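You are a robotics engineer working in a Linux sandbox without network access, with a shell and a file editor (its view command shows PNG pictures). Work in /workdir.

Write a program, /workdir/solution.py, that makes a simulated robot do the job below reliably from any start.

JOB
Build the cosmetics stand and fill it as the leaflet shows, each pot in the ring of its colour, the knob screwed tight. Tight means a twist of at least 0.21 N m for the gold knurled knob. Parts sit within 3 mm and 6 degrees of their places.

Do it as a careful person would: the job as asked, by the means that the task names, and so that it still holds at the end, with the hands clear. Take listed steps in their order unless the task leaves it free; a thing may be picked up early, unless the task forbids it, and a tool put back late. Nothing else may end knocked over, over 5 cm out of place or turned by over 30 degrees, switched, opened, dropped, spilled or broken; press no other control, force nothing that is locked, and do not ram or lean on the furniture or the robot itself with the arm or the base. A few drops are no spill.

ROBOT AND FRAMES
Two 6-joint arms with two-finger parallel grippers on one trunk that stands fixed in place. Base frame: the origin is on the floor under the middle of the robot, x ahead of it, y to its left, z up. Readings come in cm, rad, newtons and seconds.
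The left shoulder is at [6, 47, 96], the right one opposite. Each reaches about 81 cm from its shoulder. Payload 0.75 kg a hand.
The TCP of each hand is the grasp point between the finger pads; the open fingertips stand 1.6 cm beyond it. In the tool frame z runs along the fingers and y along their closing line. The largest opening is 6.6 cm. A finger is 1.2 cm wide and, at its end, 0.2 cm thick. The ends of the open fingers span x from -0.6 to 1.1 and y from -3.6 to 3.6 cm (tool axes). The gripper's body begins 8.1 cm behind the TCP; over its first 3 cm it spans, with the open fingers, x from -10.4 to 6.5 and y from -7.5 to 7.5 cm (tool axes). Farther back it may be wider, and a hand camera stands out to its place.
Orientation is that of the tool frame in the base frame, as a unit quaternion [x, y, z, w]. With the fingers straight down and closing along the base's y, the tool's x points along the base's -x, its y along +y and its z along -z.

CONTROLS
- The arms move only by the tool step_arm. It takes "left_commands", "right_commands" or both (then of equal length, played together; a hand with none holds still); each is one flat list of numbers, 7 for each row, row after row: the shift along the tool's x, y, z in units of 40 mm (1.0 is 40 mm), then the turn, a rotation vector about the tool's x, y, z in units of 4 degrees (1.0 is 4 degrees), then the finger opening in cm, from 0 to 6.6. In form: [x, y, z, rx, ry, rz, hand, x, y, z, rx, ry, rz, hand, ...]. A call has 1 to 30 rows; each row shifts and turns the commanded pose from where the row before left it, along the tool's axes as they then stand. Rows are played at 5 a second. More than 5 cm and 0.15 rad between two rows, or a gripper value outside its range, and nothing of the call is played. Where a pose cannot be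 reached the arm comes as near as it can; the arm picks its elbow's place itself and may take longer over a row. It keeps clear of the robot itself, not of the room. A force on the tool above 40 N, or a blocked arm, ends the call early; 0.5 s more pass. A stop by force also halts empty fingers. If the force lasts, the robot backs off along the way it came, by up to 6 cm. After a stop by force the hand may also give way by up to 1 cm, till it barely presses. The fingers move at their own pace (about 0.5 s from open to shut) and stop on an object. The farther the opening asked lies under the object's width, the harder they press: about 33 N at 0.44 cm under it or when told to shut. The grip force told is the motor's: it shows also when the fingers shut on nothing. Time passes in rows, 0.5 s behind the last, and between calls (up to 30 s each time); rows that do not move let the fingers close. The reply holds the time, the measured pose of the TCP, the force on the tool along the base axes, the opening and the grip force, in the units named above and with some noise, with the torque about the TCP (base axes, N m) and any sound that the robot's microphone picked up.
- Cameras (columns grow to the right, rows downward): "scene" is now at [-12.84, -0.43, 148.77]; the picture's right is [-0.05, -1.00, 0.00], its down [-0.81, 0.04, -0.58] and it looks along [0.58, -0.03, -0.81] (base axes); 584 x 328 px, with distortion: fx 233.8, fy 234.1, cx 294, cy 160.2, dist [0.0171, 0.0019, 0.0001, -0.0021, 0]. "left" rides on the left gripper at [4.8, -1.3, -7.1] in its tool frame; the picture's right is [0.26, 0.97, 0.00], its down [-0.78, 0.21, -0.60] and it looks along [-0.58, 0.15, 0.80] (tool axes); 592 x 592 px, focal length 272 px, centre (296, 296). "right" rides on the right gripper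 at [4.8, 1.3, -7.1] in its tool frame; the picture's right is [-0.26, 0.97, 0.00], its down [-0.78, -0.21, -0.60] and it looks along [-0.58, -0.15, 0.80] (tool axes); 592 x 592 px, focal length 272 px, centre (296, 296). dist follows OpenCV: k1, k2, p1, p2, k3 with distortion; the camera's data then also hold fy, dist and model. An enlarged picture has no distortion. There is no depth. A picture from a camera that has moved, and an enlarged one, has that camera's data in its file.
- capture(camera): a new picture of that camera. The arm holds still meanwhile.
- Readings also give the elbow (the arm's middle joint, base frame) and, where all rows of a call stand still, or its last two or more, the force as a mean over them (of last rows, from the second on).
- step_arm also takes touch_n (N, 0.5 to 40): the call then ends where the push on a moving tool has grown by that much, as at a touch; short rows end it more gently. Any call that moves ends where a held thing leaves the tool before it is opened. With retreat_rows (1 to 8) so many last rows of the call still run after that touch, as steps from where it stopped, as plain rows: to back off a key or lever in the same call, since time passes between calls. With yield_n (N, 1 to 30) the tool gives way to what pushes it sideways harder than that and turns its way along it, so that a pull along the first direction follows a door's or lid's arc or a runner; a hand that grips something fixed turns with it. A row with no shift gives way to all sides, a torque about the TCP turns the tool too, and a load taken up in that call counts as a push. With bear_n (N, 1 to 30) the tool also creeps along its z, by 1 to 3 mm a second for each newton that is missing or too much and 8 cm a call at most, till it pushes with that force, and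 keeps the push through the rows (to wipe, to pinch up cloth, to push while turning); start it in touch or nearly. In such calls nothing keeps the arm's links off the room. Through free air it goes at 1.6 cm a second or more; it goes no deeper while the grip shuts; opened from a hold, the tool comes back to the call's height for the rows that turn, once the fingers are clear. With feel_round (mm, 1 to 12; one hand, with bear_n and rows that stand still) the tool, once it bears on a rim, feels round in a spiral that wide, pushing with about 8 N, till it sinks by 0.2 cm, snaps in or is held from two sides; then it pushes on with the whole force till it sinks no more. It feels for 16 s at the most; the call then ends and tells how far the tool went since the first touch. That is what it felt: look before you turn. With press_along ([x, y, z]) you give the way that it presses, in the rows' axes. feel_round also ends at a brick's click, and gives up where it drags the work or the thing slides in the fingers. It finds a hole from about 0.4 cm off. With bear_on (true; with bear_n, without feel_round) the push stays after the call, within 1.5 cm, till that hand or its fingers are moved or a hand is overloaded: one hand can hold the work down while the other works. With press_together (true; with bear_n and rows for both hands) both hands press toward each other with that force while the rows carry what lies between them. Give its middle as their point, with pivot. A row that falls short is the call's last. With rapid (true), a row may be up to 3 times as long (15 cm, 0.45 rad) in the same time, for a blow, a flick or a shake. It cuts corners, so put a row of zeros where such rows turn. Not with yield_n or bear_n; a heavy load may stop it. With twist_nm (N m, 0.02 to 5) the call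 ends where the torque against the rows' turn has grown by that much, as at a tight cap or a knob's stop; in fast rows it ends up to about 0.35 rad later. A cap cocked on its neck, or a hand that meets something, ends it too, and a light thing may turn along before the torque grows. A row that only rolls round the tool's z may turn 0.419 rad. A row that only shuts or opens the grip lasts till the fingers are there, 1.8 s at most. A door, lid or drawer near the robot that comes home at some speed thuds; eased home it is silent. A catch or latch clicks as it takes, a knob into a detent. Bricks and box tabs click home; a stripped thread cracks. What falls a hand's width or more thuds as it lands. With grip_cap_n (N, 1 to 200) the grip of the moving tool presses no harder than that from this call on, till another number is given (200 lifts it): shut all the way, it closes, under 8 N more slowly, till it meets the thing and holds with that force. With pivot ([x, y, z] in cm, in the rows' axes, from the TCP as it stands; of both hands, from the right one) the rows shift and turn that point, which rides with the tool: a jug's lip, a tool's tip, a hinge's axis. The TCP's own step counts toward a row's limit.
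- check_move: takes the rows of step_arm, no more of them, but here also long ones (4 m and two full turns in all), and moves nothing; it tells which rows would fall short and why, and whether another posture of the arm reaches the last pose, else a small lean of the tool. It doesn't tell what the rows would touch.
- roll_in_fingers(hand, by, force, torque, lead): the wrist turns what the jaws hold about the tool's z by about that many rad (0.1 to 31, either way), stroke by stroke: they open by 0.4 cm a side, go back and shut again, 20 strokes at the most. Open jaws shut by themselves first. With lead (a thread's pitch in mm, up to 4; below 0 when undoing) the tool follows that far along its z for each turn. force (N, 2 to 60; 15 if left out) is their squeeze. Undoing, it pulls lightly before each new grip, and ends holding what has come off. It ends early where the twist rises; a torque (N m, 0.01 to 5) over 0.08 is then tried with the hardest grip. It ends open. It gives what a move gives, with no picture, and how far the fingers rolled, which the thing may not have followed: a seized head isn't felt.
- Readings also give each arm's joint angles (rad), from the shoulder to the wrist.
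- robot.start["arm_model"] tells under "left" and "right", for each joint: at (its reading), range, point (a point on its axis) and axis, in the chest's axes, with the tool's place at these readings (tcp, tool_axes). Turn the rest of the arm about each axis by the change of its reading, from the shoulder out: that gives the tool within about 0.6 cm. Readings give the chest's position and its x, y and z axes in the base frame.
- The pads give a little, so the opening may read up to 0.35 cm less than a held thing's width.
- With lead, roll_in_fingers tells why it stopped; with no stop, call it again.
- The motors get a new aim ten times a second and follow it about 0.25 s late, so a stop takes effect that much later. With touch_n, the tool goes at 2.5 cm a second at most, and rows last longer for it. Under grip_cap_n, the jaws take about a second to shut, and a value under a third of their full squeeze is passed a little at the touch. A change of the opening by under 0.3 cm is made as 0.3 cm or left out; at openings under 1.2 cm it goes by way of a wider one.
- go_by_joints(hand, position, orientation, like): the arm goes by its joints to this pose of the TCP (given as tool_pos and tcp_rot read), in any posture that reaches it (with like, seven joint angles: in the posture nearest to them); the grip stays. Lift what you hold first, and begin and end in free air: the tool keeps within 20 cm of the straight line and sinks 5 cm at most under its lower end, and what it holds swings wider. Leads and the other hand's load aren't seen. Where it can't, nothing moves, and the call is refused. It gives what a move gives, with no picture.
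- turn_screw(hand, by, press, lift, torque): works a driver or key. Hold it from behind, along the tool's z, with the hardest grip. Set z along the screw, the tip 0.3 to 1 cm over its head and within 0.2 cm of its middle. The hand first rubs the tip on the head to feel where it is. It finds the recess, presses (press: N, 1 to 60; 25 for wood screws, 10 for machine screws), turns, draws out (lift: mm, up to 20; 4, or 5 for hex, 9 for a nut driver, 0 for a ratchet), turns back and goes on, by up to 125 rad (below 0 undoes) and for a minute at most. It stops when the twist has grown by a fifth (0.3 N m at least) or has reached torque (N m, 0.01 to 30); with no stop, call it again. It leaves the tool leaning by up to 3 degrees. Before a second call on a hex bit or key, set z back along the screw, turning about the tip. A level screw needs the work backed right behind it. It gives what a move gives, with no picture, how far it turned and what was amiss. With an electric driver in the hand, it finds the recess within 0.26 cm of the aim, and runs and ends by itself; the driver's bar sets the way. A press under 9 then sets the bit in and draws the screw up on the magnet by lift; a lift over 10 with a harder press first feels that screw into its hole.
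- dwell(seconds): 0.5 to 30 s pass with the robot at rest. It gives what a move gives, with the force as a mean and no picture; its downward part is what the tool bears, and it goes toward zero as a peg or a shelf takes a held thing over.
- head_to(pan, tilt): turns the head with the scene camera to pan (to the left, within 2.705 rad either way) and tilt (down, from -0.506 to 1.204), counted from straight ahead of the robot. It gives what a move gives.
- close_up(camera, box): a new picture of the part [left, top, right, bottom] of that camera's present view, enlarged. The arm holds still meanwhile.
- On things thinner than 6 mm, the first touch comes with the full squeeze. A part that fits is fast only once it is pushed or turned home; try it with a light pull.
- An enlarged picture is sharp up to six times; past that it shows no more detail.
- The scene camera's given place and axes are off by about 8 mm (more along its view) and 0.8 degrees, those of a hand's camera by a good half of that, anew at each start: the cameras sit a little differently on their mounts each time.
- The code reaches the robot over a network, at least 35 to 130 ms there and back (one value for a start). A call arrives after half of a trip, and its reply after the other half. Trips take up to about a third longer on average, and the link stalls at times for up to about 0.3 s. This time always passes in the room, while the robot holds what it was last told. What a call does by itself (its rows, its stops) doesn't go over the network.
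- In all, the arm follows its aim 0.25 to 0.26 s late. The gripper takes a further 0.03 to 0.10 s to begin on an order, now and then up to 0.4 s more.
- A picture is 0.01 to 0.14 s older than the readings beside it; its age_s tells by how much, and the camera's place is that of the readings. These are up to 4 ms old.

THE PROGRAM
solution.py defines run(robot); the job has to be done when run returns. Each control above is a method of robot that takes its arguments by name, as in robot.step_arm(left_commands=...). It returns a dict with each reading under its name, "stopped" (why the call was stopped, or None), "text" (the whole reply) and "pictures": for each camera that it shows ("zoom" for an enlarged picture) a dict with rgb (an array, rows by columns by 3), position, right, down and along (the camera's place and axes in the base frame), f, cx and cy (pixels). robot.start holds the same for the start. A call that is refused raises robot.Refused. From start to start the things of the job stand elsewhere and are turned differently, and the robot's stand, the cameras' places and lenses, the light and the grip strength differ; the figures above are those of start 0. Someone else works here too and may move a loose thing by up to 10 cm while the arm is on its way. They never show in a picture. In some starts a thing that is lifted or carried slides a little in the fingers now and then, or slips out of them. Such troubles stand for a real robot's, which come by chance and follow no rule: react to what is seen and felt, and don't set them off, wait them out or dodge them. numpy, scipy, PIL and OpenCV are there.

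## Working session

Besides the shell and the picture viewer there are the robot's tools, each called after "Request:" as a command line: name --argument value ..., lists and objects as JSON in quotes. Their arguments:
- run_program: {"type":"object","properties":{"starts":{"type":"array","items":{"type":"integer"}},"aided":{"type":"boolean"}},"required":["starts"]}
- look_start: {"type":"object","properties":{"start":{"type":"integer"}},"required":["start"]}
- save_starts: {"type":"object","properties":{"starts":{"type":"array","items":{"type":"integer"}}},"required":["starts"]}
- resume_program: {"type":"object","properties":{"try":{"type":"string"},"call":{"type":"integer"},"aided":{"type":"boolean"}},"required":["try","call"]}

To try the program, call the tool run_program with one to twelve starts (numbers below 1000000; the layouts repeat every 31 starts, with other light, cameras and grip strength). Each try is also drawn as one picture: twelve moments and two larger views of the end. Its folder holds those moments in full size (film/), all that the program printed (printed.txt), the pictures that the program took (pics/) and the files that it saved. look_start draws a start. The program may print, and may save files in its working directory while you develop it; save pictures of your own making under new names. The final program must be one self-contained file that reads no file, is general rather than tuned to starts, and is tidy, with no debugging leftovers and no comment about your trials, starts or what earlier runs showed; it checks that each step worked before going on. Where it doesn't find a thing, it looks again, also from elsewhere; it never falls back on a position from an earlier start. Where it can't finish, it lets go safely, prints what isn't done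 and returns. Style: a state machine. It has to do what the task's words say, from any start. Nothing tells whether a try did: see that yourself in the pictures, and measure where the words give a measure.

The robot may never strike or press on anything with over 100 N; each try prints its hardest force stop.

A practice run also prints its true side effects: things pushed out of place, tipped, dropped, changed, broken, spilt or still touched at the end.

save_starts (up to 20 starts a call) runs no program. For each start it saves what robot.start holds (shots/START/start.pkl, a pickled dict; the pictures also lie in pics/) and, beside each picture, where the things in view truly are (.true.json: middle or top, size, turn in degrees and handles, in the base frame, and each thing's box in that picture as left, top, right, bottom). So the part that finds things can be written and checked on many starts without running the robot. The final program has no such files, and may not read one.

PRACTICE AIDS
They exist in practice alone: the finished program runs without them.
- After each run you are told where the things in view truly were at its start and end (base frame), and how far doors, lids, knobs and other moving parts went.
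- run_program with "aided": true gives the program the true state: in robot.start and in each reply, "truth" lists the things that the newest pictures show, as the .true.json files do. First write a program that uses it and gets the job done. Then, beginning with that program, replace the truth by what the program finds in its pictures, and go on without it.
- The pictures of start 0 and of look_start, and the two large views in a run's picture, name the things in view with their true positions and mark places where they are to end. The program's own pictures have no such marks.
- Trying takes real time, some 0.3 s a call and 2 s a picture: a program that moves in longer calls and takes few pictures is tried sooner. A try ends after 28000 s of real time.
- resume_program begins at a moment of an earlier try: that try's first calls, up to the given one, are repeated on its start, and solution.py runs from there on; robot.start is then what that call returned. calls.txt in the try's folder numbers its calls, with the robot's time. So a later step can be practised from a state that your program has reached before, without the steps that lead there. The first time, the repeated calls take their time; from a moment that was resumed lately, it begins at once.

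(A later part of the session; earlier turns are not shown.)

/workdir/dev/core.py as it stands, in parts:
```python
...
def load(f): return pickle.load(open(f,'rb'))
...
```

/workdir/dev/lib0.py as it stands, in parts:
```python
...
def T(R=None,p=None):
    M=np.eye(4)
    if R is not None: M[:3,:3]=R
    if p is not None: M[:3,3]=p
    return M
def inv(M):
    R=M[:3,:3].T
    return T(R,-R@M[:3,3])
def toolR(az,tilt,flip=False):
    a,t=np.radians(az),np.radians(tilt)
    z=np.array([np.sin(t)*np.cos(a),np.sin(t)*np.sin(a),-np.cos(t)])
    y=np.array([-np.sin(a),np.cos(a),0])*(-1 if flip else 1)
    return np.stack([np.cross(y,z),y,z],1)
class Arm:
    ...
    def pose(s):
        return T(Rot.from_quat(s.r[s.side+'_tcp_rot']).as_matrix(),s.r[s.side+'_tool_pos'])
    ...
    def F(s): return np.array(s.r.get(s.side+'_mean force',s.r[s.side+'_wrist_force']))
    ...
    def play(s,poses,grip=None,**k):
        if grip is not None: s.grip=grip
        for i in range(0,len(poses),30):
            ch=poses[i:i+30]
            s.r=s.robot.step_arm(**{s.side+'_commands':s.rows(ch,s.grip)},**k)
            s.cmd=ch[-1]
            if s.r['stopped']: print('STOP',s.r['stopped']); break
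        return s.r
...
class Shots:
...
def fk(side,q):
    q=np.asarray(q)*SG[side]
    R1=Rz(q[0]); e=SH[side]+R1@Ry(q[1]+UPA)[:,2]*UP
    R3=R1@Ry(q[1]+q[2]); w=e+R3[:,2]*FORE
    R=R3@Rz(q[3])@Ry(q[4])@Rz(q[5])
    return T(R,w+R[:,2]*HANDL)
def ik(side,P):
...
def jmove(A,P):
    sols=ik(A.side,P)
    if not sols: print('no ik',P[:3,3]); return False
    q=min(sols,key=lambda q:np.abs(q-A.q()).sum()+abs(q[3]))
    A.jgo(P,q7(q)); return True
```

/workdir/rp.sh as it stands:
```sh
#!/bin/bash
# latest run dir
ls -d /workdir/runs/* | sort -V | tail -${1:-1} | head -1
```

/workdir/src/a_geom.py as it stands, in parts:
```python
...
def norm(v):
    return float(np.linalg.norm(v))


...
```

Request:
run_program --starts '[4]'

```text
start 4: the program ran to its end; ended at 472 s after 469 calls; force stops 0; side effects: none; picture: runs/008_start4/film.png
truly, at the start (base frame, cm): cream stand foot middle [48.0, 5.8, 85.3], turned -90.0 degrees; grooved cream column middle [56.9, 25.5, 78.5], turned 42.0 degrees; small green pot middle [42.2, -38.3, 76.1], turned -105.0 degrees; pink divider middle [55.0, -9.2, 78.0], turned 0.0 degrees; red lipstick middle [58.8, -30.1, 78.6], turned -18.0 degrees; small blue pot middle [32.1, -34.9, 76.6], turned -149.0 degrees; pink divider middle [55.0, -13.2, 78.0], turned 0.0 degrees; red lipstick middle [51.8, -31.7, 78.6], turned 171.0 degrees; small yellow pot middle [45.9, -9.3, 77.1], turned 84.0 degrees; pink divider middle [55.0, -17.2, 78.0], turned 0.0 degrees; red lipstick middle [49.1, -36.4, 77.6], turned -16.0 degrees; small purple pot middle [57.4, -37.3, 76.1], turned -94.0 degrees; pink divider middle [55.0, -21.2, 78.0], turned 0.0 degrees; red lipstick middle [27.4, -27.9, 75.0], turned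 -90.0 degrees; cream lipstick tray middle [54.7, 39.9, 76.3], turned 115.0 degrees; gold spacer middle [29.7, 10.5, 77.3], turned 167.0 degrees
truly, at the end (base frame, cm): cream stand foot middle [48.0, 5.8, 85.3], turned -90.0 degrees; grooved cream column middle [56.9, 25.5, 78.5], turned 42.0 degrees; small green pot middle [42.2, -38.3, 76.1], turned -105.0 degrees; pink divider middle [55.0, -9.2, 78.0], turned 0.0 degrees; red lipstick middle [58.8, -30.1, 78.6], turned -18.0 degrees; small blue pot middle [32.1, -34.9, 76.6], turned -149.0 degrees; pink divider middle [55.0, -13.2, 78.0], turned 0.0 degrees; red lipstick middle [51.8, -31.7, 78.6], turned 171.0 degrees; small yellow pot middle [45.9, -9.3, 77.1], turned 84.0 degrees; pink divider middle [55.0, -17.2, 78.0], turned 0.0 degrees; red lipstick middle [49.1, -36.4, 77.6], turned -16.0 degrees; small purple pot middle [57.4, -37.3, 76.1], turned -94.0 degrees; pink divider middle [55.0, -21.2, 78.0], turned 0.0 degrees; red lipstick middle [27.4, -27.9, 75.0], turned -90.0 degrees; cream lipstick tray middle [54.7, 39.9, 76.3], turned 115.0 degrees; gold spacer middle [29.7, 10.5, 77.3], turned 167.0 degrees
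{'left_tool_pos': [39.92, 19.87, 98.87], 'left_tcp_rot': [0.332, 0.922, -0.069, 0.187], 'left_wrist_force': [9.5, -8.0, 1.2], 'left_wrist_torque': [0.07, 0.26, -0.01], 'left_gripper_width': 6.6, 'left_grip_force': 0.2, 'left_joint angles': [0.67, 0.031, 0.0, 1.829, 0.014, 0.881, -0.03], 'left_elbow': [11.41, 42.7, 125.81]}
```

```bash
cd /workdir; python3 -c "import matplotlib; print(matplotlib.__version__)"; cat > dev/jid.py <<'E'
import sys; sys.path.insert(0,'/workdir/dev')
from lib0 import *
log=pickle.load(open('runs/008_start4/joints.pk','rb'))
q0=log[5+3+6][2] if 0 else None
for j in range(6):
    rows=[l for l in log if l[1]==j]
    c0=rows[-1][2][j]
    print('joint',j,'cmd0 %.3f'%c0)
    print(' cmd ',' '.join('%4d'%round((l[2][j]-c0)*1000) for l in rows))
    print(' act ',' '.join('%4d'%round((l[3][j]-c0)*1000) for l in rows))
    print(' ik  ',' '.join('%4.0f'%((min(ik('left',l[4]),key=lambda q:np.abs(q-l[3]).sum())[j]-c0)*1000) for l in rows))
E
python3 dev/jid.py; cat runs/008_start4/pics/000_left.json; python3 - <<'E'
import pickle
d=pickle.load(open('/workdir/runs/008_start4/l03_f.pkl','rb')); print({k:v for k,v in d.items() if k!='rgb'})
E
```

```text
joint 0 cmd0 0.665
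 cmd     3    6    9   12   15   18   18   18   18   15   12    9    6    3    0   -3   -6   -9  -12  -15  -18  -18  -18  -18  -15  -12   -9   -6   -3    0
 act     5    5    5   10   14   17   17   17   17   17   17   12    9    7    3    0   -2   -7  -11  -12  -17  -17  -17  -17  -17  -14  -11  -11   -4   -2
 ik      5    5    6   11   14   17   17   17   17   18   18   14   11    8    3   -1   -1   -7   -9  -12  -17  -17  -17  -17  -18  -15  -12  -10   -5   -0
joint 1 cmd0 0.001
 cmd     3    6    9   12   15   18   18   18   18   15   12    9    6    3    0   -3   -6   -9  -12  -15  -18  -18  -18  -18  -15  -12   -9   -6   -3    0
 act    20   20   20   20   20   23   25   25   27   27   27   27   27   25   25   25   20   18   16   16    8    8    8    6    6    6    6    6    6    6
 ik     17   17   18   17   18   21   23   23   25   25   24   25   24   24   24   23   19   15   14   14    6    5    5    4    4    4    4    4    3    3
joint 2 cmd0 1.836
 cmd     3    6    9   12   15   18   18   18   18   15   12    9    6    3    0   -3   -6   -9  -12  -15  -18  -18  -18  -18  -15  -12   -9   -6   -3    0
 act     5    7   12   12   16   18   18   18   18   19   18   18   18   12   11    7    7    0   -2   -2   -5   -7   -7   -9   -9   -9   -9   -3   -3   -2
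 ik     10    9   14   15   16   20   21   20   21   21   21   20   18   14   14   10    9    3    1   -0   -2   -4   -7   -7   -7   -6   -7   -1   -2    0
joint 3 cmd0 0.019
 cmd     6   12   18   24   30   36   36   36   36   30   24   18   12    6    0   -6  -12  -18  -24  -30  -36  -36  -36  -36  -30  -24  -18  -12   -6    0
 act     2    7   11   18   19   28   28   28   28   30   28   16   12   11    9   -3   -3  -12  -22  -26  -36  -38  -38  -38  -38  -29  -22  -16  -16   -7
 ik      3    8   11   20   19   27   27   27   27   31   29   14   14   14    9   -4   -4  -11  -22  -24  -36  -39  -39  -39  -39  -30  -20  -15  -16   -9
joint 4 cmd0 0.869
 cmd     6   12   18   24   30   36   36   36   36   30   24   18   12    6    0   -6  -12  -18  -24  -30  -36  -36  -36  -36  -30  -24  -18  -12   -6    0
 act     5    7   16   18   25   35   35   35   35   35   25   25   14   12    2    0   -7   -7  -14  -21  -29  -29  -29  -31  -29  -26  -23  -14   -9   -3
 ik      4    5   16   15   26   36   33   33   33   33   22   22   12   12    2    2   -7   -7  -13  -24  -30  -30  -33  -33  -33  -27  -22  -15  -11   -3
joint 5 cmd0 -0.042
 cmd    12   24   36   48   60   72   72   72   72   60   48   36   24   12    0  -12  -24  -36  -48  -60  -72  -72  -72  -72  -60  -48  -36  -24  -12    0
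 act     7   14   30   45   47   63   63   63   63   61   45   37   23   11    2  -14  -23  -38  -49  -61  -75  -75  -75  -75  -68  -51  -42  -33  -10   -2
 ik      8   13   28   43   48   66   66   66   66   61   46   37   26   13    1  -13  -23  -38  -48  -57  -74  -74  -74  -74  -66  -50  -42  -30  -10   -1
{"position": [22.32, 8.74, 114.6], "right": [-0.2532, 0.9673, 0.0164], "down": [0.7805, 0.1942, 0.5941], "along": [0.5716, 0.1632, -0.8042], "f": 271.9, "cx": 296.0, "cy": 296.0, "age_s": 0.105}{'position': array([ 36.33,  22.66, 104.53]), 'right': array([ 0.7282,  0.6755, -0.1158]), 'down': array([ 0.42  , -0.3063,  0.8543]), 'along': array([ 0.5416, -0.6707, -0.5067]), 'f': 271.9, 'cx': 296.0, 'cy': 296.0, 'age_s': 0.092, 'tool': array([[-4.52620418e-01,  8.72922595e-01,  1.82046422e-01,
         4.08500000e+01],
       [ 7.97223292e-01,  4.87597337e-01, -3.55926761e-01,
         1.69000000e+01],
       [-3.99461863e-01, -1.59680719e-02, -9.16610736e-01,
         9.98700000e+01],
       [ 0.00000000e+00,  0.00000000e+00,  0.00000000e+00,
         1.00000000e+00]]), 'q': array([ 0.635,  0.122,  1.679,  0.216,  0.979, -0.513]), 'w': 6.6}Traceback (most recent call last):
  File "<string>", line 1, in <module>
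    import matplotlib; print(matplotlib.__version__)
    ^^^^^^^^^^^^^^^^^
ModuleNotFoundError: No module named 'matplotlib'
```

```bash
cd /workdir
cat > solution.py <<'E'
import sys; sys.path.insert(0,'/workdir/dev')
from lib0 import *
def run(robot):
    L=Arm(robot,'left'); R=Arm(robot,'right'); S=Shots(robot)
    jmove(R,T(toolR(45,10),[35,-40,100]))
    log=[]; rng=np.random.default_rng(0)
    A=L; P=T(toolR(-40,30),[40,22,92])
    jmove(A,P)
    q0=min(ik(A.side,P),key=lambda q:np.abs(q-A.q()).sum())
    def rec(tag,j,q): log.append((tag,j,q,A.q(),A.pose(),A.F(),A.r['time']))
    for j in (0,1,2,4):
        u=[.001,.001,.001,.002,.002,.012][j]
        for k in list(range(8,32))+list(range(32,0,-1)):
            q=q0.copy(); q[j]+=k*u
            A.play([fk(A.side,q)]); rec('s',j,q)
    amp=np.array([1,2,1.5,1,1,1.])
    def ramp(q,n,a): return [q+a*amp*(n-1-i)/n for i in range(n)]
    def dith(q,a,n,hold=1): return [q+a*amp*(-1)**i*(1-i/n) for i in range(n+1) for _ in range(hold)]
    M={'direct':lambda q:[q,q],
       'ramp':lambda q:[q-.012*amp]*2+ramp(q,6,-.012)+[q],
       'rampslow':lambda q:[q-.012*amp]*2+ramp(q,16,-.012)+[q],
       'jump':lambda q:[q-.015*amp]*3+[q,q],
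       'dith10':lambda q:dith(q,.012,10)+[q],
       'dith20':lambda q:dith(q,.014,24)+[q],
       'dithh':lambda q:dith(q,.009,10,2)}
    for name,m in M.items():
        for i in range(12):
            q=q0+rng.normal(size=6)*.012
            A.play([fk(A.side,x) for x in m(q)]); rec(name,0,q)
    pickle.dump(log,open('joints.pk','wb'))
E
cat > dev/jid.py <<'E'
import sys; sys.path.insert(0,'/workdir/dev')
from lib0 import *
log=pickle.load(open(sys.argv[1]+'/joints.pk','rb'))
def qq(l): return min(ik('left',l[4]),key=lambda q:np.abs(q-l[3]).sum())
for j in range(6):
    rows=[l for l in log if l[1]==j and l[0]=='s']
    if not rows: continue
    c0=rows[-1][2][j]
    print('joint',j,'cmd0 %.3f'%c0)
    print(' cmd ',' '.join('%2d'%round((l[2][j]-c0)*1000) for l in rows))
    print(' act ',' '.join('%2d'%round((l[3][j]-c0)*1000) for l in rows))
    print(' mm  ',' '.join('%2.0f'%(100*np.linalg.norm(b[4][:3,3]-a[4][:3,3])) for a,b in zip(rows[:1]+rows,rows)))
for name in dict.fromkeys(l[0] for l in log if l[0]!='s'):
    rows=[l for l in log if l[0]==name]
    e=np.array([l[4][:3,3]-fk('left',l[2])[:3,3] for l in rows])*10
    d=np.array([qq(l)-l[2] for l in rows])*1000
    print('%-9s'%name,'mm',e.mean(0).round(1),e.std(0).round(2),'mrad',d.mean(0).round(1),d.std(0).round(1))
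E
```

```text
(no output)
```

Request:
run_program --starts '[4]'

```text
start 4: the program ran to its end; ended at 472 s after 310 calls; force stops 0; side effects: none; picture: runs/009_start4/film.png
truly, at the start (base frame, cm): cream stand foot middle [48.0, 5.8, 85.3], turned -90.0 degrees; grooved cream column middle [56.9, 25.5, 78.5], turned 42.0 degrees; small green pot middle [42.2, -38.3, 76.1], turned -105.0 degrees; pink divider middle [55.0, -9.2, 78.0], turned 0.0 degrees; red lipstick middle [58.8, -30.1, 78.6], turned -18.0 degrees; small blue pot middle [32.1, -34.9, 76.6], turned -149.0 degrees; pink divider middle [55.0, -13.2, 78.0], turned 0.0 degrees; red lipstick middle [51.8, -31.7, 78.6], turned 171.0 degrees; small yellow pot middle [45.9, -9.3, 77.1], turned 84.0 degrees; pink divider middle [55.0, -17.2, 78.0], turned 0.0 degrees; red lipstick middle [49.1, -36.4, 77.6], turned -16.0 degrees; small purple pot middle [57.4, -37.3, 76.1], turned -94.0 degrees; pink divider middle [55.0, -21.2, 78.0], turned 0.0 degrees; red lipstick middle [27.4, -27.9, 75.0], turned -90.0 degrees; cream lipstick tray middle [54.7, 39.9, 76.3], turned 115.0 degrees; gold spacer middle [29.7, 10.5, 77.3], turned 167.0 degrees
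truly, at the end (base frame, cm): cream stand foot middle [48.0, 5.8, 85.3], turned -90.0 degrees; grooved cream column middle [56.9, 25.5, 78.5], turned 42.0 degrees; small green pot middle [42.2, -38.3, 76.1], turned -105.0 degrees; pink divider middle [55.0, -9.2, 78.0], turned 0.0 degrees; red lipstick middle [58.8, -30.1, 78.6], turned -18.0 degrees; small blue pot middle [32.1, -34.9, 76.6], turned -149.0 degrees; pink divider middle [55.0, -13.2, 78.0], turned 0.0 degrees; red lipstick middle [51.8, -31.7, 78.6], turned 171.0 degrees; small yellow pot middle [45.9, -9.3, 77.1], turned 84.0 degrees; pink divider middle [55.0, -17.2, 78.0], turned 0.0 degrees; red lipstick middle [49.1, -36.4, 77.6], turned -16.0 degrees; small purple pot middle [57.4, -37.3, 76.1], turned -94.0 degrees; pink divider middle [55.0, -21.2, 78.0], turned 0.0 degrees; red lipstick middle [27.4, -27.9, 75.0], turned -90.0 degrees; cream lipstick tray middle [54.7, 39.9, 76.3], turned 115.0 degrees; gold spacer middle [29.7, 10.5, 77.3], turned 167.0 degrees
```

```bash
cd /workdir; python3 dev/jid.py $(./rp.sh)
```

```text
joint 0 cmd0 0.615
 cmd   7  8  9 10 11 12 13 14 15 16 17 18 19 20 21 22 23 24 25 26 27 28 29 30 31 30 29 28 27 26 25 24 23 22 21 20 19 18 17 16 15 14 13 12 11 10  9  8  7  6  5  4  3  2  1  0
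 act   3  5  8  8 12 12 12 12 12 13 13 13 17 17 17 20 22 22 26 26 26 26 26 26 26 26 26 26 26 24 24 24 24 24 24 22 20 19 19 19 19 17 17 17 13 12 12 12 12  8  8  6  6  3  3  3
 mm    0  4 10  1 14 16  2  1  1  3  2  2 12  1  1  7 11  1  6  1 20  0  1  1  1  1  1  0  1  3  2 12  2  0  1  7  1  7  5  1  5  8  0  1  7  9  8  2  0 12  2  1  1 20  7  2
joint 1 cmd0 0.040
 cmd   7  8  9 10 11 12 13 14 15 16 17 18 19 20 21 22 23 24 25 26 27 28 29 30 31 30 29 28 27 26 25 24 23 22 21 20 19 18 17 16 15 14 13 12 11 10  9  8  7  6  5  4  3  2  1  0
 act  14 14 14 14 14 16 16 16 16 18 19 21 21 23 23 26 26 28 28 28 28 28 32 33 33 33 33 33 33 33 33 33 33 33 33 33 33 33 33 33 33 33 33 33 33 32 32 32 32 32 32 30 30 30 28 28
 mm    0  0  1  0  2  9  2  2  1  9 23  7  1  5  2 11  2  1  6  1  1 12 26  1  1  0  1  1  1  0  1  1  1  4  1  1  9  1  0  1  0  5  1 15  1  1  1  1  1  8  1  4  7  1  4  1
joint 2 cmd0 2.113
 cmd   7  8  9 10 11 12 13 14 15 16 17 18 19 20 21 22 23 24 25 26 27 28 29 30 31 30 29 28 27 26 25 24 23 22 21 20 19 18 17 16 15 14 13 12 11 10  9  8  7  6  5  4  3  2  1  0
 act   9  9  9  9 11 11 16 16 18 20 20 20 22 22 23 23 27 30 30 30 30 30 32 32 32 32 34 34 34 34 34 34 32 32 32 30 30 29 27 27 27 27 25 25 25 22 20 20 16 16 16 16 16 16 15 11
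 mm    0  1 11  4  1  1 22  1  1  7 11  1  0  1 10  1  7 10  8  1  1  1  1  5  5  1  1  1  6  3  1 10  1  2  2  5  4  3 23 10  1  2  1  1  1  9  2  6  7 23  2  2  2  3  2 11
joint 4 cmd0 0.472
 cmd  14 16 18 20 22 24 26 28 30 32 34 36 38 40 42 44 46 48 50 52 54 56 58 60 62 60 58 56 54 52 50 48 46 44 42 40 38 36 34 32 30 28 26 24 22 20 18 16 14 12 10  8  6  4  2  0
 act  13 13 15 18 18 22 22 22 22 22 32 32 32 32 43 39 39 39 39 48 48 48 48 60 60 60 60 60 57 57 48 46 48 48 45 45 45 36 36 36 36 36 31 29 29 29 20 20 18 15 13 13 11 11  8  8
 mm    0  2  2  7  1  7  1  1  1  1 19  1  1  1 22 12  1  0  1 16  1  1  1 24  6  3  1  1 10  3 19  2  2  1 10  0  1 18  0  0  1  1 19  2  1  1 21  0  2 12  4  0  1  1 12  1
direct    mm [-1.4  1.2 -7. ] [1.68 1.24 3.09] mrad [-0.2 13.9  2.9 -1.3  1.1  1.6] [2.5 7.3 5.5 4.3 3.8 4.5]
ramp      mm [ 0.6  1.1 -2.3] [0.79 0.65 1.  ] mrad [-2.4  5.2  1.1 -2.  -2.6  0.3] [1.6 1.4 2.5 4.6 3.3 6. ]
rampslow  mm [ 1.8 -1.7 -3.1] [1.04 1.77 1.22] mrad [  2.3  15.  -10.1  -7.9   1.8   6.8] [3.2 6.3 6.3 5.3 3.  6.4]
jump      mm [ 4.2 -4.9 -3.1] [0.51 0.68 0.71] mrad [  6.   25.9 -23.9 -12.2   3.6  11.9] [1.5 1.5 2.7 4.6 4.  6.2]
dith10    mm [  0.4  -3.  -11.2] [0.65 0.66 1.03] mrad [  7.5  36.1 -13.2 -11.5   4.3  12.5] [1.5 1.9 3.  6.9 3.  7.9]
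dith20    mm [  0.1  -2.8 -10.3] [0.48 0.66 0.56] mrad [  8.3  33.3 -12.8 -15.1   5.7  17.5] [1.1 1.5 1.8 5.8 3.  6.9]
dithh     mm [  0.2  -2.3 -10. ] [0.8  0.69 0.54] mrad [  7.2  32.3 -12.9 -15.4   7.4  16.2] [1.8 1.3 2.2 5.5 2.7 6.7]
```

```bash
cd /workdir; python3 - <<'E'
import sys; sys.path.insert(0,'/workdir/dev')
from lib0 import *
log=pickle.load(open('runs/009_start4/joints.pk','rb'))
rows=[l for l in log if l[1]==1 and l[0]=='s']
c0=rows[-1][2][1]
for l in rows[14:]:
    print('%2d'%round((l[2][1]-c0)*1000),((l[3]-l[2])*1000).round(0),(10*(l[4][:3,3]-rows[14][4][:3,3])).round(1),l[5])
for name in ('ramp','rampslow','jump','dith10'):
    print(name)
    for l in [l for l in log if l[0]==name]: print('  ',((l[3]-l[2])*1000).round(0),(10*(l[4][:3,3]-fk('left',l[2])[:3,3])).round(1),l[5])
E
```

```text
21 [-0.  2.  3. -6. 10.  0.] [0. 0. 0.] [-2.8  2.5  3.2]
22 [-0.  4.  3. -6. 10.  0.] [ 0.   0.1 -1.1] [-4.7  2.8  2.4]
23 [-0.  3.  3. -6.  8.  0.] [ 0.2  0.  -1.1] [-3.9  2.6  2.5]
24 [-0.  4.  3. -6.  8.  0.] [ 0.2 -0.1 -1.1] [-3.6  2.3  2.6]
25 [-0.  3.  3. -6.  5.  0.] [ 0.6 -0.5 -0.8] [-1.5  0.5  3.6]
26 [-0.  2.  3. -6.  5.  0.] [ 0.5 -0.5 -0.9] [-1.5  0.8  3.6]
27 [-0.  1.  3. -6.  3.  0.] [ 0.5 -0.5 -1. ] [-2.2  1.3  2.8]
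28 [ -0.   0.   3. -13.   3.   7.] [ 0.9  0.4 -1.6] [-1.2  2.   2.7]
29 [-0.  3.  3.  0. 10. -2.] [-0.7  0.  -3.6] [-5.4  2.6  1.4]
30 [-0.  3.  3.  0. 10. -2.] [-0.7 -0.1 -3.5] [-6.3  3.9  0.1]
31 [-0.  2.  3.  0. 10. -2.] [-0.6 -0.1 -3.5] [-5.6  2.3  0.7]
30 [-0.  3.  3.  0. 10. -2.] [-0.6 -0.1 -3.5] [-5.7  3.2  1.6]
29 [-0.  4.  3.  0. 10. -2.] [-0.5 -0.1 -3.5] [-4.5  3.3  0.7]
28 [-0.  5.  2.  0. 10. -2.] [-0.5 -0.2 -3.5] [-4.5  2.5  0.7]
27 [-0.  6.  2.  0. 10. -2.] [-0.4 -0.2 -3.5] [-4.9  2.5  0.5]
26 [-0.  7.  2.  0. 10. -2.] [-0.4 -0.2 -3.5] [-3.8  1.8  0.4]
25 [-0.  8.  2.  0. 10. -4.] [-0.3 -0.2 -3.5] [-2.6  2.2  1.6]
24 [-0.  9.  2.  0. 10. -4.] [-0.3 -0.3 -3.5] [-2.6  1.3  2. ]
23 [-0. 10.  2.  0. 10. -2.] [-0.2 -0.3 -3.4] [-3.4  2.6 -0.4]
22 [-0. 11.  2.  0. 10. -2.] [ 0.1 -0.2 -3.2] [-3.1  2.   0.2]
21 [-0. 12.  2.  0. 10. -2.] [ 0.1 -0.3 -3.1] [-3.4  1.6  0. ]
20 [-0. 13. -0.  0. 12. -4.] [ 0.  -0.2 -3.1] [ 0.7 -1.  -1.4]
19 [-0. 14. -0. -4.  6.  1.] [ 0.8 -0.4 -2.8] [ 1.8 -0.7  0.4]
18 [-0. 15.  2. -6.  6.  1.] [ 0.9 -0.3 -2.8] [ 3.8 -1.  -1. ]
17 [-0. 16.  2. -6.  6.  1.] [ 0.9 -0.3 -2.8] [ 4.3 -2.6  0.3]
16 [-0. 17.  2. -7.  6.  3.] [ 0.8 -0.2 -2.8] [ 3.1 -1.7 -2.2]
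15 [-0. 18.  2. -7.  6.  3.] [ 0.8 -0.2 -2.8] [ 4.3 -2.4 -1.4]
14 [-0. 19.  2. -7.  8.  3.] [ 0.4  0.  -2.9] [ 1.   0.2 -3.6]
13 [-0. 20.  2. -7.  8.  3.] [ 0.5  0.  -2.8] [ 1.1 -0.4 -3.5]
12 [-0. 21.  2.  1.  3. -4.] [ 0.8 -1.4 -2.4] [ 6.5 -4.2 -1.2]
11 [-0. 22.  2.  1.  3. -4.] [ 0.8 -1.3 -2.3] [ 4.5 -3.9 -1.9]
10 [-0. 22.  2.  1.  3. -4.] [ 0.7 -1.4 -2.3] [ 3.8 -3.5 -3.4]
 9 [-0. 23.  2.  1.  3. -4.] [ 0.7 -1.3 -2.3] [ 3.4 -3.8 -3.7]
 8 [-0. 24.  2.  1.  3. -4.] [ 0.7 -1.3 -2.2] [ 4.2 -2.3 -4.4]
 7 [-0. 25.  2.  1.  3. -4.] [ 0.7 -1.3 -2.1] [ 4.1 -2.9 -3.3]
 6 [-0. 26.  2.  1.  6. -4.] [ 0.1 -0.8 -2.3] [ 4.4 -3.1 -5.1]
 5 [-0. 27.  2.  1.  8. -4.] [ 0.1 -0.8 -2.2] [ 3.9 -3.4 -5.8]
 4 [-0. 26.  2.  1.  6. -2.] [ 0.3 -0.8 -1.8] [ 7.4 -5.6 -4.2]
 3 [-0. 27.  2.  1.  3. -4.] [ 0.7 -1.1 -1.3] [ 7.2 -5.1 -2.7]
 2 [-0. 28.  2.  1.  3. -4.] [ 0.7 -1.1 -1.2] [ 7.6 -5.8 -3.2]
 1 [-0. 27.  3.  1.  3. -4.] [ 0.7 -1.1 -0.8] [ 5.9 -3.9 -4.7]
 0 [-0. 28.  3.  1.  3. -4.] [ 0.6 -1.1 -0.7] [ 6.1 -4.  -4.8]
ramp
   [-3.  7. -1.  2. -1. -3.] [ 0.5  0.5 -2.5] [1.  0.3 3.7]
   [-2.  5. -1. -6. -3.  3.] [ 1.2  0.8 -1.4] [ 1.7 -1.1  4.4]
   [ 0.  8. -2. -9. -2.  9.] [ 0.6  0.4 -2.3] [ 1.2 -0.8  4.4]
   [-2.  3.  1. -5. -5.  3.] [ 0.5  1.1 -1.7] [ 0.8 -0.2  4. ]
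   [-2.  8.  2. -6.  6.  8.] [-1.1  2.1 -4.7] [-3.4  2.1  1.4]
   [-3.  5. -2. -0. -1. -4.] [ 0.9  0.7 -2.1] [ 1.  -0.4  3.2]
   [-4.  6.  1.  4. -3. -6.] [ 0.8  1.5 -2.1] [0.4 0.7 3.2]
   [-3.  7. -2. -0. -0. -6.] [ 0.6  0.6 -1.8] [ 1.4 -0.5  3.3]
   [-4.  5.  2.  6. -4. -6.] [ 0.2  1.5 -2.6] [-0.1  1.6  3.6]
   [-4.  7.  1. -1.  5. -2.] [-0.5  2.5 -4.2] [-3.4  2.8  0.7]
   [-4.  8. -5.  1.  3. -6.] [ 1.4  1.1 -1.8] [0.6 0.1 2.7]
   [-3.  8. -5. -2. -4. -1.] [ 2.1  0.5 -1.3] [1.7 0.2 4.1]
rampslow
   [-4.  6. -6. -2.  1. -3.] [ 1.8  0.5 -0.8] [ 1.6 -0.3  4.1]
   [-2.  7. -6. -3.  1. -2.] [ 1.3  0.4 -1.4] [0.8 0.1 3.1]
   [-2. 10. -5. -3. -0.  4.] [ 1.5 -0.1 -1.9] [1.  0.3 3.8]
   [ 1. 11. -6. -5. -0. -2.] [ 0.9 -1.  -3. ] [0.4 0.  3. ]
   [ 1. 15. -4. -4.  1.  1.] [ 0.1 -0.4 -4.4] [-2.1  2.5  0.6]
   [ 1. 17. -8.  1.  5. -1.] [ 0.1 -0.9 -4.8] [-1.6  0.7  1.4]
   [  1.  16. -13.  -6.   3.   6.] [ 2.5 -1.8 -2.7] [1.  0.6 2.4]
   [  5.  17. -14. -17.   2.  17.] [ 2.6 -2.1 -3. ] [2.4 0.2 4.3]
   [  5.  20. -16. -14.   6.  12.] [ 2.5 -2.2 -3.1] [0.1 0.5 2.2]
   [  2.  22. -19.  -6.   5.   4.] [ 2.6 -2.7 -4.1] [ 2.  -0.3  4.7]
   [ 10.  26. -20. -12.   4.  12.] [ 1.9 -5.2 -4.7] [-2.   0.4  2.4]
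   [  5.  27. -24. -11.   3.   8.] [ 3.9 -4.7 -2.9] [ 1.6 -0.7  4.9]
jump
   [  7.  31. -29. -17.   2.  19.] [ 5.1 -5.4 -3.3] [2.3 0.5 3.7]
   [  5.  28. -24. -13.  -0.  10.] [ 4.4 -4.4 -4. ] [ 1.9 -1.1  2.7]
   [  4.  29. -29.  -2.   5.   2.] [ 4.8 -5.9 -2.8] [ 1.4 -1.5  4.2]
   [  8.  27. -25. -16.   0.  17.] [ 4.1 -5.3 -3.3] [ 1.7 -1.4  2.9]
   [  4.  28. -25.  -8.   8.   3.] [ 4.  -3.7 -3.7] [-0.2 -0.7  3.8]
   [  4.  29. -25. -10.   4.   8.] [ 4.2 -4.2 -3.9] [-0.8  0.3  2.4]
   [  7.  26. -24.  -7.   9.   3.] [ 3.3 -4.7 -3.4] [-1.   0.4  2.5]
   [  5.  26. -25. -10.   6.   5.] [ 4.3 -4.5 -2.4] [ 0.7 -1.1  3.9]
   [  4.  25. -32.  -8.  13.   8.] [ 4.7 -4.8 -1.3] [ 1.2 -1.2  3.1]
   [  4.  28. -28. -11.  10.   8.] [ 4.3 -4.5 -2.8] [-0.2  0.3  3.3]
   [  8.  26. -24. -19.   5.  22.] [ 3.4 -4.9 -3.4] [-1.3  1.3  1.9]
   [  9.  29. -30. -17.   6.  20.] [ 4.3 -6.2 -2.7] [ 0.6 -0.5  3.2]
dith10
   [  7.  35. -19.  -9.  12.   3.] [ 1.1 -2.8 -9.3] [ 0.   0.6 -1. ]
   [  8.  39. -18. -12.   6.  14.] [  1.   -3.8 -10.7] [ 0.7 -0.8 -2.1]
   [  6.  38. -18.  -9.   5.  11.] [  0.8  -3.2 -10.4] [ 1.1 -1.  -1.4]
   [  8.  37. -13.  -7.   4.   7.] [ -0.2  -2.5 -12.1] [-0.7  1.1 -3.1]
   [  6.  38. -15.  -9.   6.  14.] [  0.5  -2.9 -11.3] [-0.5 -0.9 -3. ]
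   [  6.  33. -14. -11.   9.  11.] [ -0.1  -2.1 -10.5] [-3.8  3.8 -0.2]
   [  8.  42. -17. -13.   4.   9.] [  0.3  -2.9 -12.7] [ 4.5 -1.9 -2.3]
   [  9.  38. -15. -13.   8.  13.] [  0.2  -2.8 -11.7] [-0.1  0.8 -1.8]
   [ 10.  37. -13.  -7.   1.  10.] [  0.   -4.  -10.8] [-0.6 -1.  -0.1]
   [  9.  37. -12. -24.   5.  25.] [ -0.7  -1.9 -11.9] [-1.5  1.3  0. ]
   [  7.  40. -14. -11.   6.   7.] [ -0.2  -2.4 -12.8] [-2.5  1.8 -2.3]
   [  9.  39. -19. -18.   3.  22.] [ 1.7 -4.  -9.9] [ 2.5 -1.1 -1.5]
```

```bash
cd /workdir; cat > dev/jq.py <<'E'
import sys; sys.path.insert(0,'/workdir/dev')
from lib0 import *
log=pickle.load(open('runs/009_start4/joints.pk','rb'))
rows=[l for l in log if l[0]=='s']
def rr(x,u): return np.round(np.asarray(x)/u)*u
H={'none':lambda R:R}
for u in (.001,.002,.005,.01): H['quat%g'%u]=lambda R,u=u:Rot.from_quat(rr(Rot.from_matrix(R).as_quat(),u)).as_matrix()
for u in (.01,np.radians(.5),np.radians(1)):
    H['rv%.4f'%u]=lambda R,u=u:Rot.from_rotvec(rr(Rot.from_matrix(R).as_rotvec(),u)).as_matrix()
    for o in ('xyz','XYZ','ZYZ','ZXZ','zxy','yxz'): H[o+'%.4f'%u]=lambda R,u=u,o=o:Rot.from_euler(o,rr(Rot.from_matrix(R).as_euler(o),u)).as_matrix()
def zy(R,u,k):
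    z=rr(R[:,2],u); z/=np.linalg.norm(z); y=rr(R[:,k],u); y-=z*(y@z); y/=np.linalg.norm(y)
    return np.stack([np.cross(y,z),y,z],1) if k==1 else np.stack([y,np.cross(z,y),z],1)
H['zy']=lambda R:zy(R,.01,1); H['zx']=lambda R:zy(R,.01,0); H['mat']=lambda R:Rot.from_matrix(rr(R,.01)).as_matrix()
act=np.array([l[3] for l in rows]); res=[]
for name,h in H.items():
  for pu in (1e-6,.1):
    qs=[]
    for l in rows:
        P=fk('left',l[2]); P=T(h(P[:3,:3]),rr(P[:3,3],pu)); qs.append(min(ik('left',P),key=lambda q:np.abs(q-l[2]).sum()))
    qs=np.array(qs); out=[]
    for j in range(6):
        best=(9,0)
        for b in np.arange(0,.013,.001):
            x=qs[0,j]; xs=[]
            for c in qs[:,j]: x=min(max(x,c-b),c+b); xs.append(x)
            best=min(best,(np.std((act[:,j]-xs)[10:]),b))
        out.append(best)
    res.append((sum(o[0] for o in out),name,pu,(np.array(out)*1000).round(1).T.tolist()))
for r in sorted(res)[:6]+[r for r in res if r[1]=='none']: print(r[1:])
E
python3 dev/jq.py
```

```text
('ZXZ0.0100', 0.1, [[1.2, 3.7, 1.8, 4.9, 4.3, 5.6], [2.0, 7.0, 6.0, 5.0, 10.0, 12.0]])
('quat0.002', 0.1, [[1.2, 4.1, 2.0, 5.1, 3.6, 5.7], [2.0, 7.0, 5.0, 9.0, 6.0, 9.0]])
('rv0.0100', 0.1, [[1.4, 3.8, 2.0, 4.9, 3.8, 6.0], [3.0, 7.0, 6.0, 10.0, 6.0, 12.0]])
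('quat0.001', 0.1, [[1.3, 4.2, 1.9, 5.0, 3.9, 5.7], [2.0, 7.0, 5.0, 4.0, 4.0, 6.0]])
('ZXZ0.0100', 1e-06, [[1.3, 4.2, 1.8, 4.9, 4.2, 5.6], [1.0, 7.0, 6.0, 5.0, 10.0, 9.0]])
('none', 0.1, [[1.4, 4.2, 2.0, 5.1, 3.7, 5.8], [3.0, 7.0, 5.0, 1.0, 5.0, 3.0]])
('none', 1e-06, [[1.2, 4.8, 2.2, 5.2, 3.8, 5.8], [2.0, 6.0, 4.0, 1.0, 5.0, 1.0]])
('none', 0.1, [[1.4, 4.2, 2.0, 5.1, 3.7, 5.8], [3.0, 7.0, 5.0, 1.0, 5.0, 3.0]])
```

```bash
cd /workdir; cat > solution.py <<'E'
import sys; sys.path.insert(0,'/workdir/dev')
from lib0 import *
def run(robot):
    L=Arm(robot,'left'); R=Arm(robot,'right')
    log=[]; A=L
    for tag,P in (('v',T(toolR(0,0),[42,47,98])),('t',T(toolR(-40,30),[40,22,96]))):
        for j,u,n in ((5,.02,36),(4,.02,36),(3,.02,36),(0,.01,24),(1,.01,24)):
            jmove(A,P)
            for k in range(n):
                row=[0.]*6+[6.6]; row[j]=u
                A.r=robot.step_arm(left_commands=row); log.append((tag,j,k,A.q(),A.pose(),A.F(),A.r['left_wrist_torque'],P))
    for u in (.0004,.004,.014):
        jmove(A,P); A.r=robot.step_arm(left_commands=[0,.25,0,0,0,0,6.6]); a=A.pose()
        for k in range(5): A.r=robot.step_arm(left_commands=[0,u,0,0,0,0,6.6]*30)
        print(u,u*150*4,(inv(a)@A.pose())[:3,3].round(2))
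    pickle.dump(log,open('joints.pk','wb'))
E
cat > dev/jq2.py <<'E'
import sys; sys.path.insert(0,'/workdir/dev')
from lib0 import *
log=pickle.load(open(sys.argv[1]+'/joints.pk','rb'))
for key in dict.fromkeys(l[:2] for l in log):
    rows=[l for l in log if l[:2]==key]; P=rows[0][7]; print(key)
    D=[inv(P)@l[4] for l in rows]
    for i in range(3): print('  r'+'xyz'[i],' '.join('%3.0f'%(1000*Rot.from_matrix(d[:3,:3]).as_rotvec()[i]) for d in D))
    for i in range(3): print('  p'+'xyz'[i],' '.join('%3.0f'%(100*d[i,3]) for d in D))
E
```

```text
(no output)
```

Request:
run_program --starts '[4]'

```text
start 4: the program ran to its end; ended at 374 s after 343 calls; force stops 0; side effects: none; picture: runs/010_start4/film.png
truly, at the start (base frame, cm): cream stand foot middle [48.0, 5.8, 85.3], turned -90.0 degrees; grooved cream column middle [56.9, 25.5, 78.5], turned 42.0 degrees; small green pot middle [42.2, -38.3, 76.1], turned -105.0 degrees; pink divider middle [55.0, -9.2, 78.0], turned 0.0 degrees; red lipstick middle [58.8, -30.1, 78.6], turned -18.0 degrees; small blue pot middle [32.1, -34.9, 76.6], turned -149.0 degrees; pink divider middle [55.0, -13.2, 78.0], turned 0.0 degrees; red lipstick middle [51.8, -31.7, 78.6], turned 171.0 degrees; small yellow pot middle [45.9, -9.3, 77.1], turned 84.0 degrees; pink divider middle [55.0, -17.2, 78.0], turned 0.0 degrees; red lipstick middle [49.1, -36.4, 77.6], turned -16.0 degrees; small purple pot middle [57.4, -37.3, 76.1], turned -94.0 degrees; pink divider middle [55.0, -21.2, 78.0], turned 0.0 degrees; red lipstick middle [27.4, -27.9, 75.0], turned -90.0 degrees; cream lipstick tray middle [54.7, 39.9, 76.3], turned 115.0 degrees; gold spacer middle [29.7, 10.5, 77.3], turned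 167.0 degrees
truly, at the end (base frame, cm): cream stand foot middle [48.0, 5.8, 85.3], turned -90.0 degrees; grooved cream column middle [56.9, 25.5, 78.5], turned 42.0 degrees; small green pot middle [42.2, -38.3, 76.1], turned -105.0 degrees; pink divider middle [55.0, -9.2, 78.0], turned 0.0 degrees; red lipstick middle [58.8, -30.1, 78.6], turned -18.0 degrees; small blue pot middle [32.1, -34.9, 76.6], turned -149.0 degrees; pink divider middle [55.0, -13.2, 78.0], turned 0.0 degrees; red lipstick middle [51.8, -31.7, 78.6], turned 171.0 degrees; small yellow pot middle [45.9, -9.3, 77.1], turned 84.0 degrees; pink divider middle [55.0, -17.2, 78.0], turned 0.0 degrees; red lipstick middle [49.1, -36.4, 77.6], turned -16.0 degrees; small purple pot middle [57.4, -37.3, 76.1], turned -94.0 degrees; pink divider middle [55.0, -21.2, 78.0], turned 0.0 degrees; red lipstick middle [27.4, -27.9, 75.0], turned -90.0 degrees; cream lipstick tray middle [54.7, 39.9, 76.3], turned 115.0 degrees; gold spacer middle [29.7, 10.5, 77.3], turned 167.0 degrees
0.0004 0.24000000000000002 [-0.08  0.07  0.08]
0.004 2.4 [ 0.13  2.85 -0.08]
0.014 8.4 [ 0.21  8.79 -0.31]
```

```bash
cd /workdir; python3 dev/jq2.py $(./rp.sh)
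```

```text
('v', 5)
  rx  -2  -2  -2  -2   0   0   0   0   0   0   0   2   2   2   2   2   2  -2  -2  -2  -2  -2  -2   0   0   0   0   2   2   2   2   2   2   0   0   0
  ry  28  28  28  28  26  26  26  26  26  26  26  26  26  26  26  26  26  24  24  24  24  24  24  24  24  24  22  22  22  22  22  22  22  20  22  22
  rz   0   0   0   0  10  10  10  10  10  10   8  18  18  18  18  18  18  22  22  22  22  22  22  32  32  32  32  40  40  40  40  40  40  42  44  44
  px   3   4   6   7   7   8   8   9   9  10  10  10  11  12  13  13  13  13  13  13  14  14  14  14  14  15  15  14  14  14  14  14  15  14  15  15
  py  -7  -6  -6  -6  -3  -4  -4  -4  -3  -3  -3   0   0   0   0   0   1   6   6   6   6   6   5   2   2   2   2   0   0   0   0   0   0   8   8   8
  pz  86  86  86  86  86  86  86  85  85  84  84  84  84  84  84  84  84  83  83  83  82  82  82  82  81  81  81  79  79  79  78  78  78  77  77  77
('v', 4)
  rx   0   0   0   0   0   0   0   0   0   0   0   0   0   0   0   0   0   0   0   0   0   0   0   0   0   0   0   0   0   0   0   0   0   0   0   0
  ry  24  24  24  24  24  24  24  34  34  34  34  34  32  32  38  38  38  38  38  46  46  46  46  46  52  52  52  52  52  60  60  60  60  60  68  66
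  rz   4   4   4   4   4   4   4   4   4   4   4   4   4   4   4   4   4   4   4   4   4   4   4   4   4   4   4   4   4   4   4   4   2   2   2   2
  px  22  22  21  21  19  19  18  37  37  36  34  35  34  33  42  41  39  38  37  38  35  34  32  31  39  38  38  37  35  44  43  41  40  40  40  38
  py   3   3   3   3   2   2   2   4   4   4   4   3   3   3   4   4   4   4   4   4   5   5   5   4   4   4   4   4   4   4   4   4   4   5   3   3
  pz  76  75  73  72  71  70  70  68  66  65  63  60  59  58  54  53  52  51  50  57  57  55  54  53  60  59  57  56  55  53  52  54  53  55  59  58
('v', 3)
  rx   0   0   0   2   2   2   2  12  12  12  12  12  16  16  16  16  16  18  18  28  28  28  28  28  28  30  30  30  42  42  42  42  42  42  42  50
  ry  28  28  28  28  28  28  28  28  28  28  28  28  28  28  28  28  28  28  28  26  26  26  26  26  26  26  26  26  24  24  24  24  24  24  24  22
  rz   2   2   2   2   2   2   2   2   2   2   2   2   2   4   4   4   4   4   4   4   2   2   2   2   2   2   2   2   2   2   2   2   2   2   2   4
  px   2   3   4   5   6   6   7   8   8   8   9   9  10  10  11  12  12  12  12  12  12  12  13  14  14  15  15  15  14  14  15  15  15  15  15  14
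  py   4   4   4   0   1   1   1  -4  -3  -2  -2  -2  -7  -5  -5  -5  -5  -4  -4   1   1   1   1   1   1  -3  -3  -3 -12 -12 -12 -12 -12 -12 -11  -8
  pz  91  91  91  91  91  90  90  90  89  88  88  87  89  89  89  89  89  88  87  84  84  83  84  84  84  83  82  82  82  81  81  80  80  80  79  78
('v', 0)
  rx   0   0   0   0   0   0   0   0   0   0   0   0   0   0   0   0  -2  -2  -2  -2  -2  -2  -2  -2
  ry  24  24  24  24  26  26  26  26  26  26  28  26  26  26  26  26  26  24  24  28  26  26  26  26
  rz  -2  -2  -2  -4  -2  -2  -2  -2  -2  -2  -2  -2  -2  -2  -2  -2  -2  -2  -2  -2  -2  -2  -2  -2
  px  18  18  18  19  22  22  31  32  37  38  47  52  53  54  55  61  63  65  67  80  81  86  90  93
  py   8   8   8   6   6   4   5   5   4   3   4   4   3   4   4   6   6   6   5   4   2   2   4   6
  pz  79  78  78  78  80  81  86  86  84  84  89  85  83  84  84  86  85  80  81  90  83  87  82  84
('v', 1)
  rx  -2  -2  -2  -2  -2  -2  -2  -2  -2  -2  -2  -2  -2  -2  -2  -2  -2  -2  -2  -2  -2  -2  -2  -2
  ry  18  16  18  18  16  16  18  16  16  16  16  16  16  16  16  16  16  16  16  16  16  16  16  16
  rz  -2  -2  -2  -2  -2  -2  -2  -2  -2  -2  -2  -2  -2  -2  -2   0   0   0   0   0   0   0   0   0
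  px  40  39  38  38  35  34  32  31  30  29  27  26  27  26  26  23  27  27  26  26  26  24  23  23
  py   4   4   4   7   7   7  22  27  27  27  30  35  43  47  47  51  58  62  69  69  74  78  78  82
  pz  62  61  60  59  56  55  53  52  52  52  52  51  53  52  52  51  50  50  50  50  50  52  52  52
('t', 5)
  rx   3   2   2   2   2   2   1   1   2   2   2   2   2   2   2   2   2   3   3   3   3   3   3   3   3   3   2   2   2   2   2   3   3   3   3   3
  ry  28  28  28  28  28  28  29  29  27  27  26  26  26  26  26  26  26  26  26  26  26  26  26  26  26  26  25  25  25  25  25  23  23  23  23  23
  rz  -5  -2  -2  -2  -2  -2   3   3   8   8  18  18  18  18  18  18  18  22  22  22  22  22  22  29  29  29  29  36  36  36  36  41  41  41  41  41
  px  68  68  69  69  70  70  70  70  69  69  69  70  70  70  70  70  70  70  70  70  70  70  70  70  71  70  70  71  70  70  70  70  70  73  73  72
  py   9   8   7   6   6   7   5   5   5   5   5   5   5   5   4   4   4   5   5   5   4   4   4   4   4   4   4   3   3   3   2   2   2   1   1   1
  pz  87  87  86  86  85  84  83  83  82  81  81  80  80  79  78  78  78  77  77  77  76  76  76  75  75  74  74  73  73  73  71  71  71  69  69  68
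('t', 4)
  rx   3   3   2   2   1   1   1   3   3   3   7   7   7   6   6   1   0   0   0   0   2   2   2   2   1   1   3   4   4   4   3   3   3  -0   2   2
  ry  28  28  26  26  31  31  29  28  28  28  40  40  40  38  38  47  45  45  45  45  44  50  50  50  48  48  56  53  53  53  65  65  65  64  63  63
  rz   2   2   1   1   0   0   2   0   0   0   0   0   0   0   0   1   1   1   1   1   2   1   1   1   1   1  -2  -3  -3  -3   1   1   1  -2  -1  -1
  px  75  74  72  71  77  75  75  74  73  73  92  90  88  86  84  92  86  81  78  77  75  74  72  72  70  68  73  71  69  68  81  79  77  76  74  73
  py   1   1   1   1   0   0   0  -1  -1   0  -8  -7  -7  -6  -6   3   3   2   2   2   2  -2  -1  -0  -1  -1  -6  -6  -6  -6  -1  -1  -1   5   5   5
  pz  65  65  63  63  62  62  62  61  60  61  59  58  57  53  53  47  45  45  44  44  43  36  36  36  36  36  35  34  34  33  38  37  38  38  38  38
('t', 3)
  rx  -3  -3  -3   9   9   9   9   9   9  18  18  17  17  17  17  25  25  24  24  24  31  31  31  31  31  42  42  42  42  42  42  42  42  50  51  51
  ry  28  28  28  26  26  26  26  26  26  27  27  27  27  27  27  24  24  24  24  24  24  24  24  24  24  21  21  21  21  21  21  21  21  20  19  19
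  rz  -5  -5  -5   1   1   1   1   1   1   1   1  -1  -1  -1  -1  -1  -1  -3  -3  -3  -5  -5  -5  -5  -5   1   1   1   1   1   1   1   1  -1   2   2
  px  56  58  59  60  62  61  62  62  62  62  63  62  64  64  65  63  63  64  65  65  64  65  66  66  67  63  63  62  63  63  63  63  63  58  59  58
  py   7   6   6 -15 -11 -11 -11 -11 -11 -11 -11 -11 -10 -10 -10 -12 -11 -12 -11 -12 -10 -10 -10  -9 -10  -7  -7  -7  -7  -7  -7  -7  -6 -15 -10 -10
  pz  81  81  80  80  79  78  76  76  76  75  75  74  73  73  72  71  71  70  70  70  71  71  71  70  70  68  68  67  66  66  65  65  65  62  62  61
('t', 0)
  rx   2   2   2   2   2   2   1   1   2   2   0   0   0   0   0   0   1   1   1   1   1   0   0   0
  ry  30  28  28  28  28  28  26  26  28  28  29  29  29  29  29  29  31  31  31  31  31  29  29  29
  rz  -4  -3  -3  -3  -3  -3  -3  -3  -3  -3  -1  -1  -1  -1  -1  -1  -2  -1  -1  -1  -2  -1  -1  -1
  px  74  70  71  72  73  75  75  77  87  89  95  97  98 103 111 113 129 130 131 132 141 143 153 153
  py   1   3   2   2   2   2   2   2   3   4   3   2   1   2   1   1   0   0   0  -1  -1   0  -2  -2
  pz  67  67  66  67  66  66  69  69  72  72  74  77  76  79  82  82  78  79  78  78  78  79  76  76
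('t', 1)
  rx  -0  -0  -0  -1   2   2   2   1   1   1   1   1   1   1   1   1   1   1   1   1   1   1   1   1
  ry  22  22  22  21  21  21  21  20  20  20  20  20  20  20  20  20  20  20  20  20  20  20  20  20
  rz  -3  -3  -3  -3  -1  -1  -1  -1  -1  -1  -1  -1  -1  -1  -1  -1  -1  -1  -1  -1  -1  -1  -1  -1
  px  84  82  79  74  73  72  68  68  66  65  64  65  63  64  63  61  62  61  62  61  60  60  59  58
  py   0   0   1   0   4   6   8  20  21  21  22  30  30  36  36  44  51  59  69  69  69  76  76  85
  pz  41  40  40  39  39  38  38  38  38  38  37  38  38  38  38  37  37  38  35  34  35  36  35  34
```

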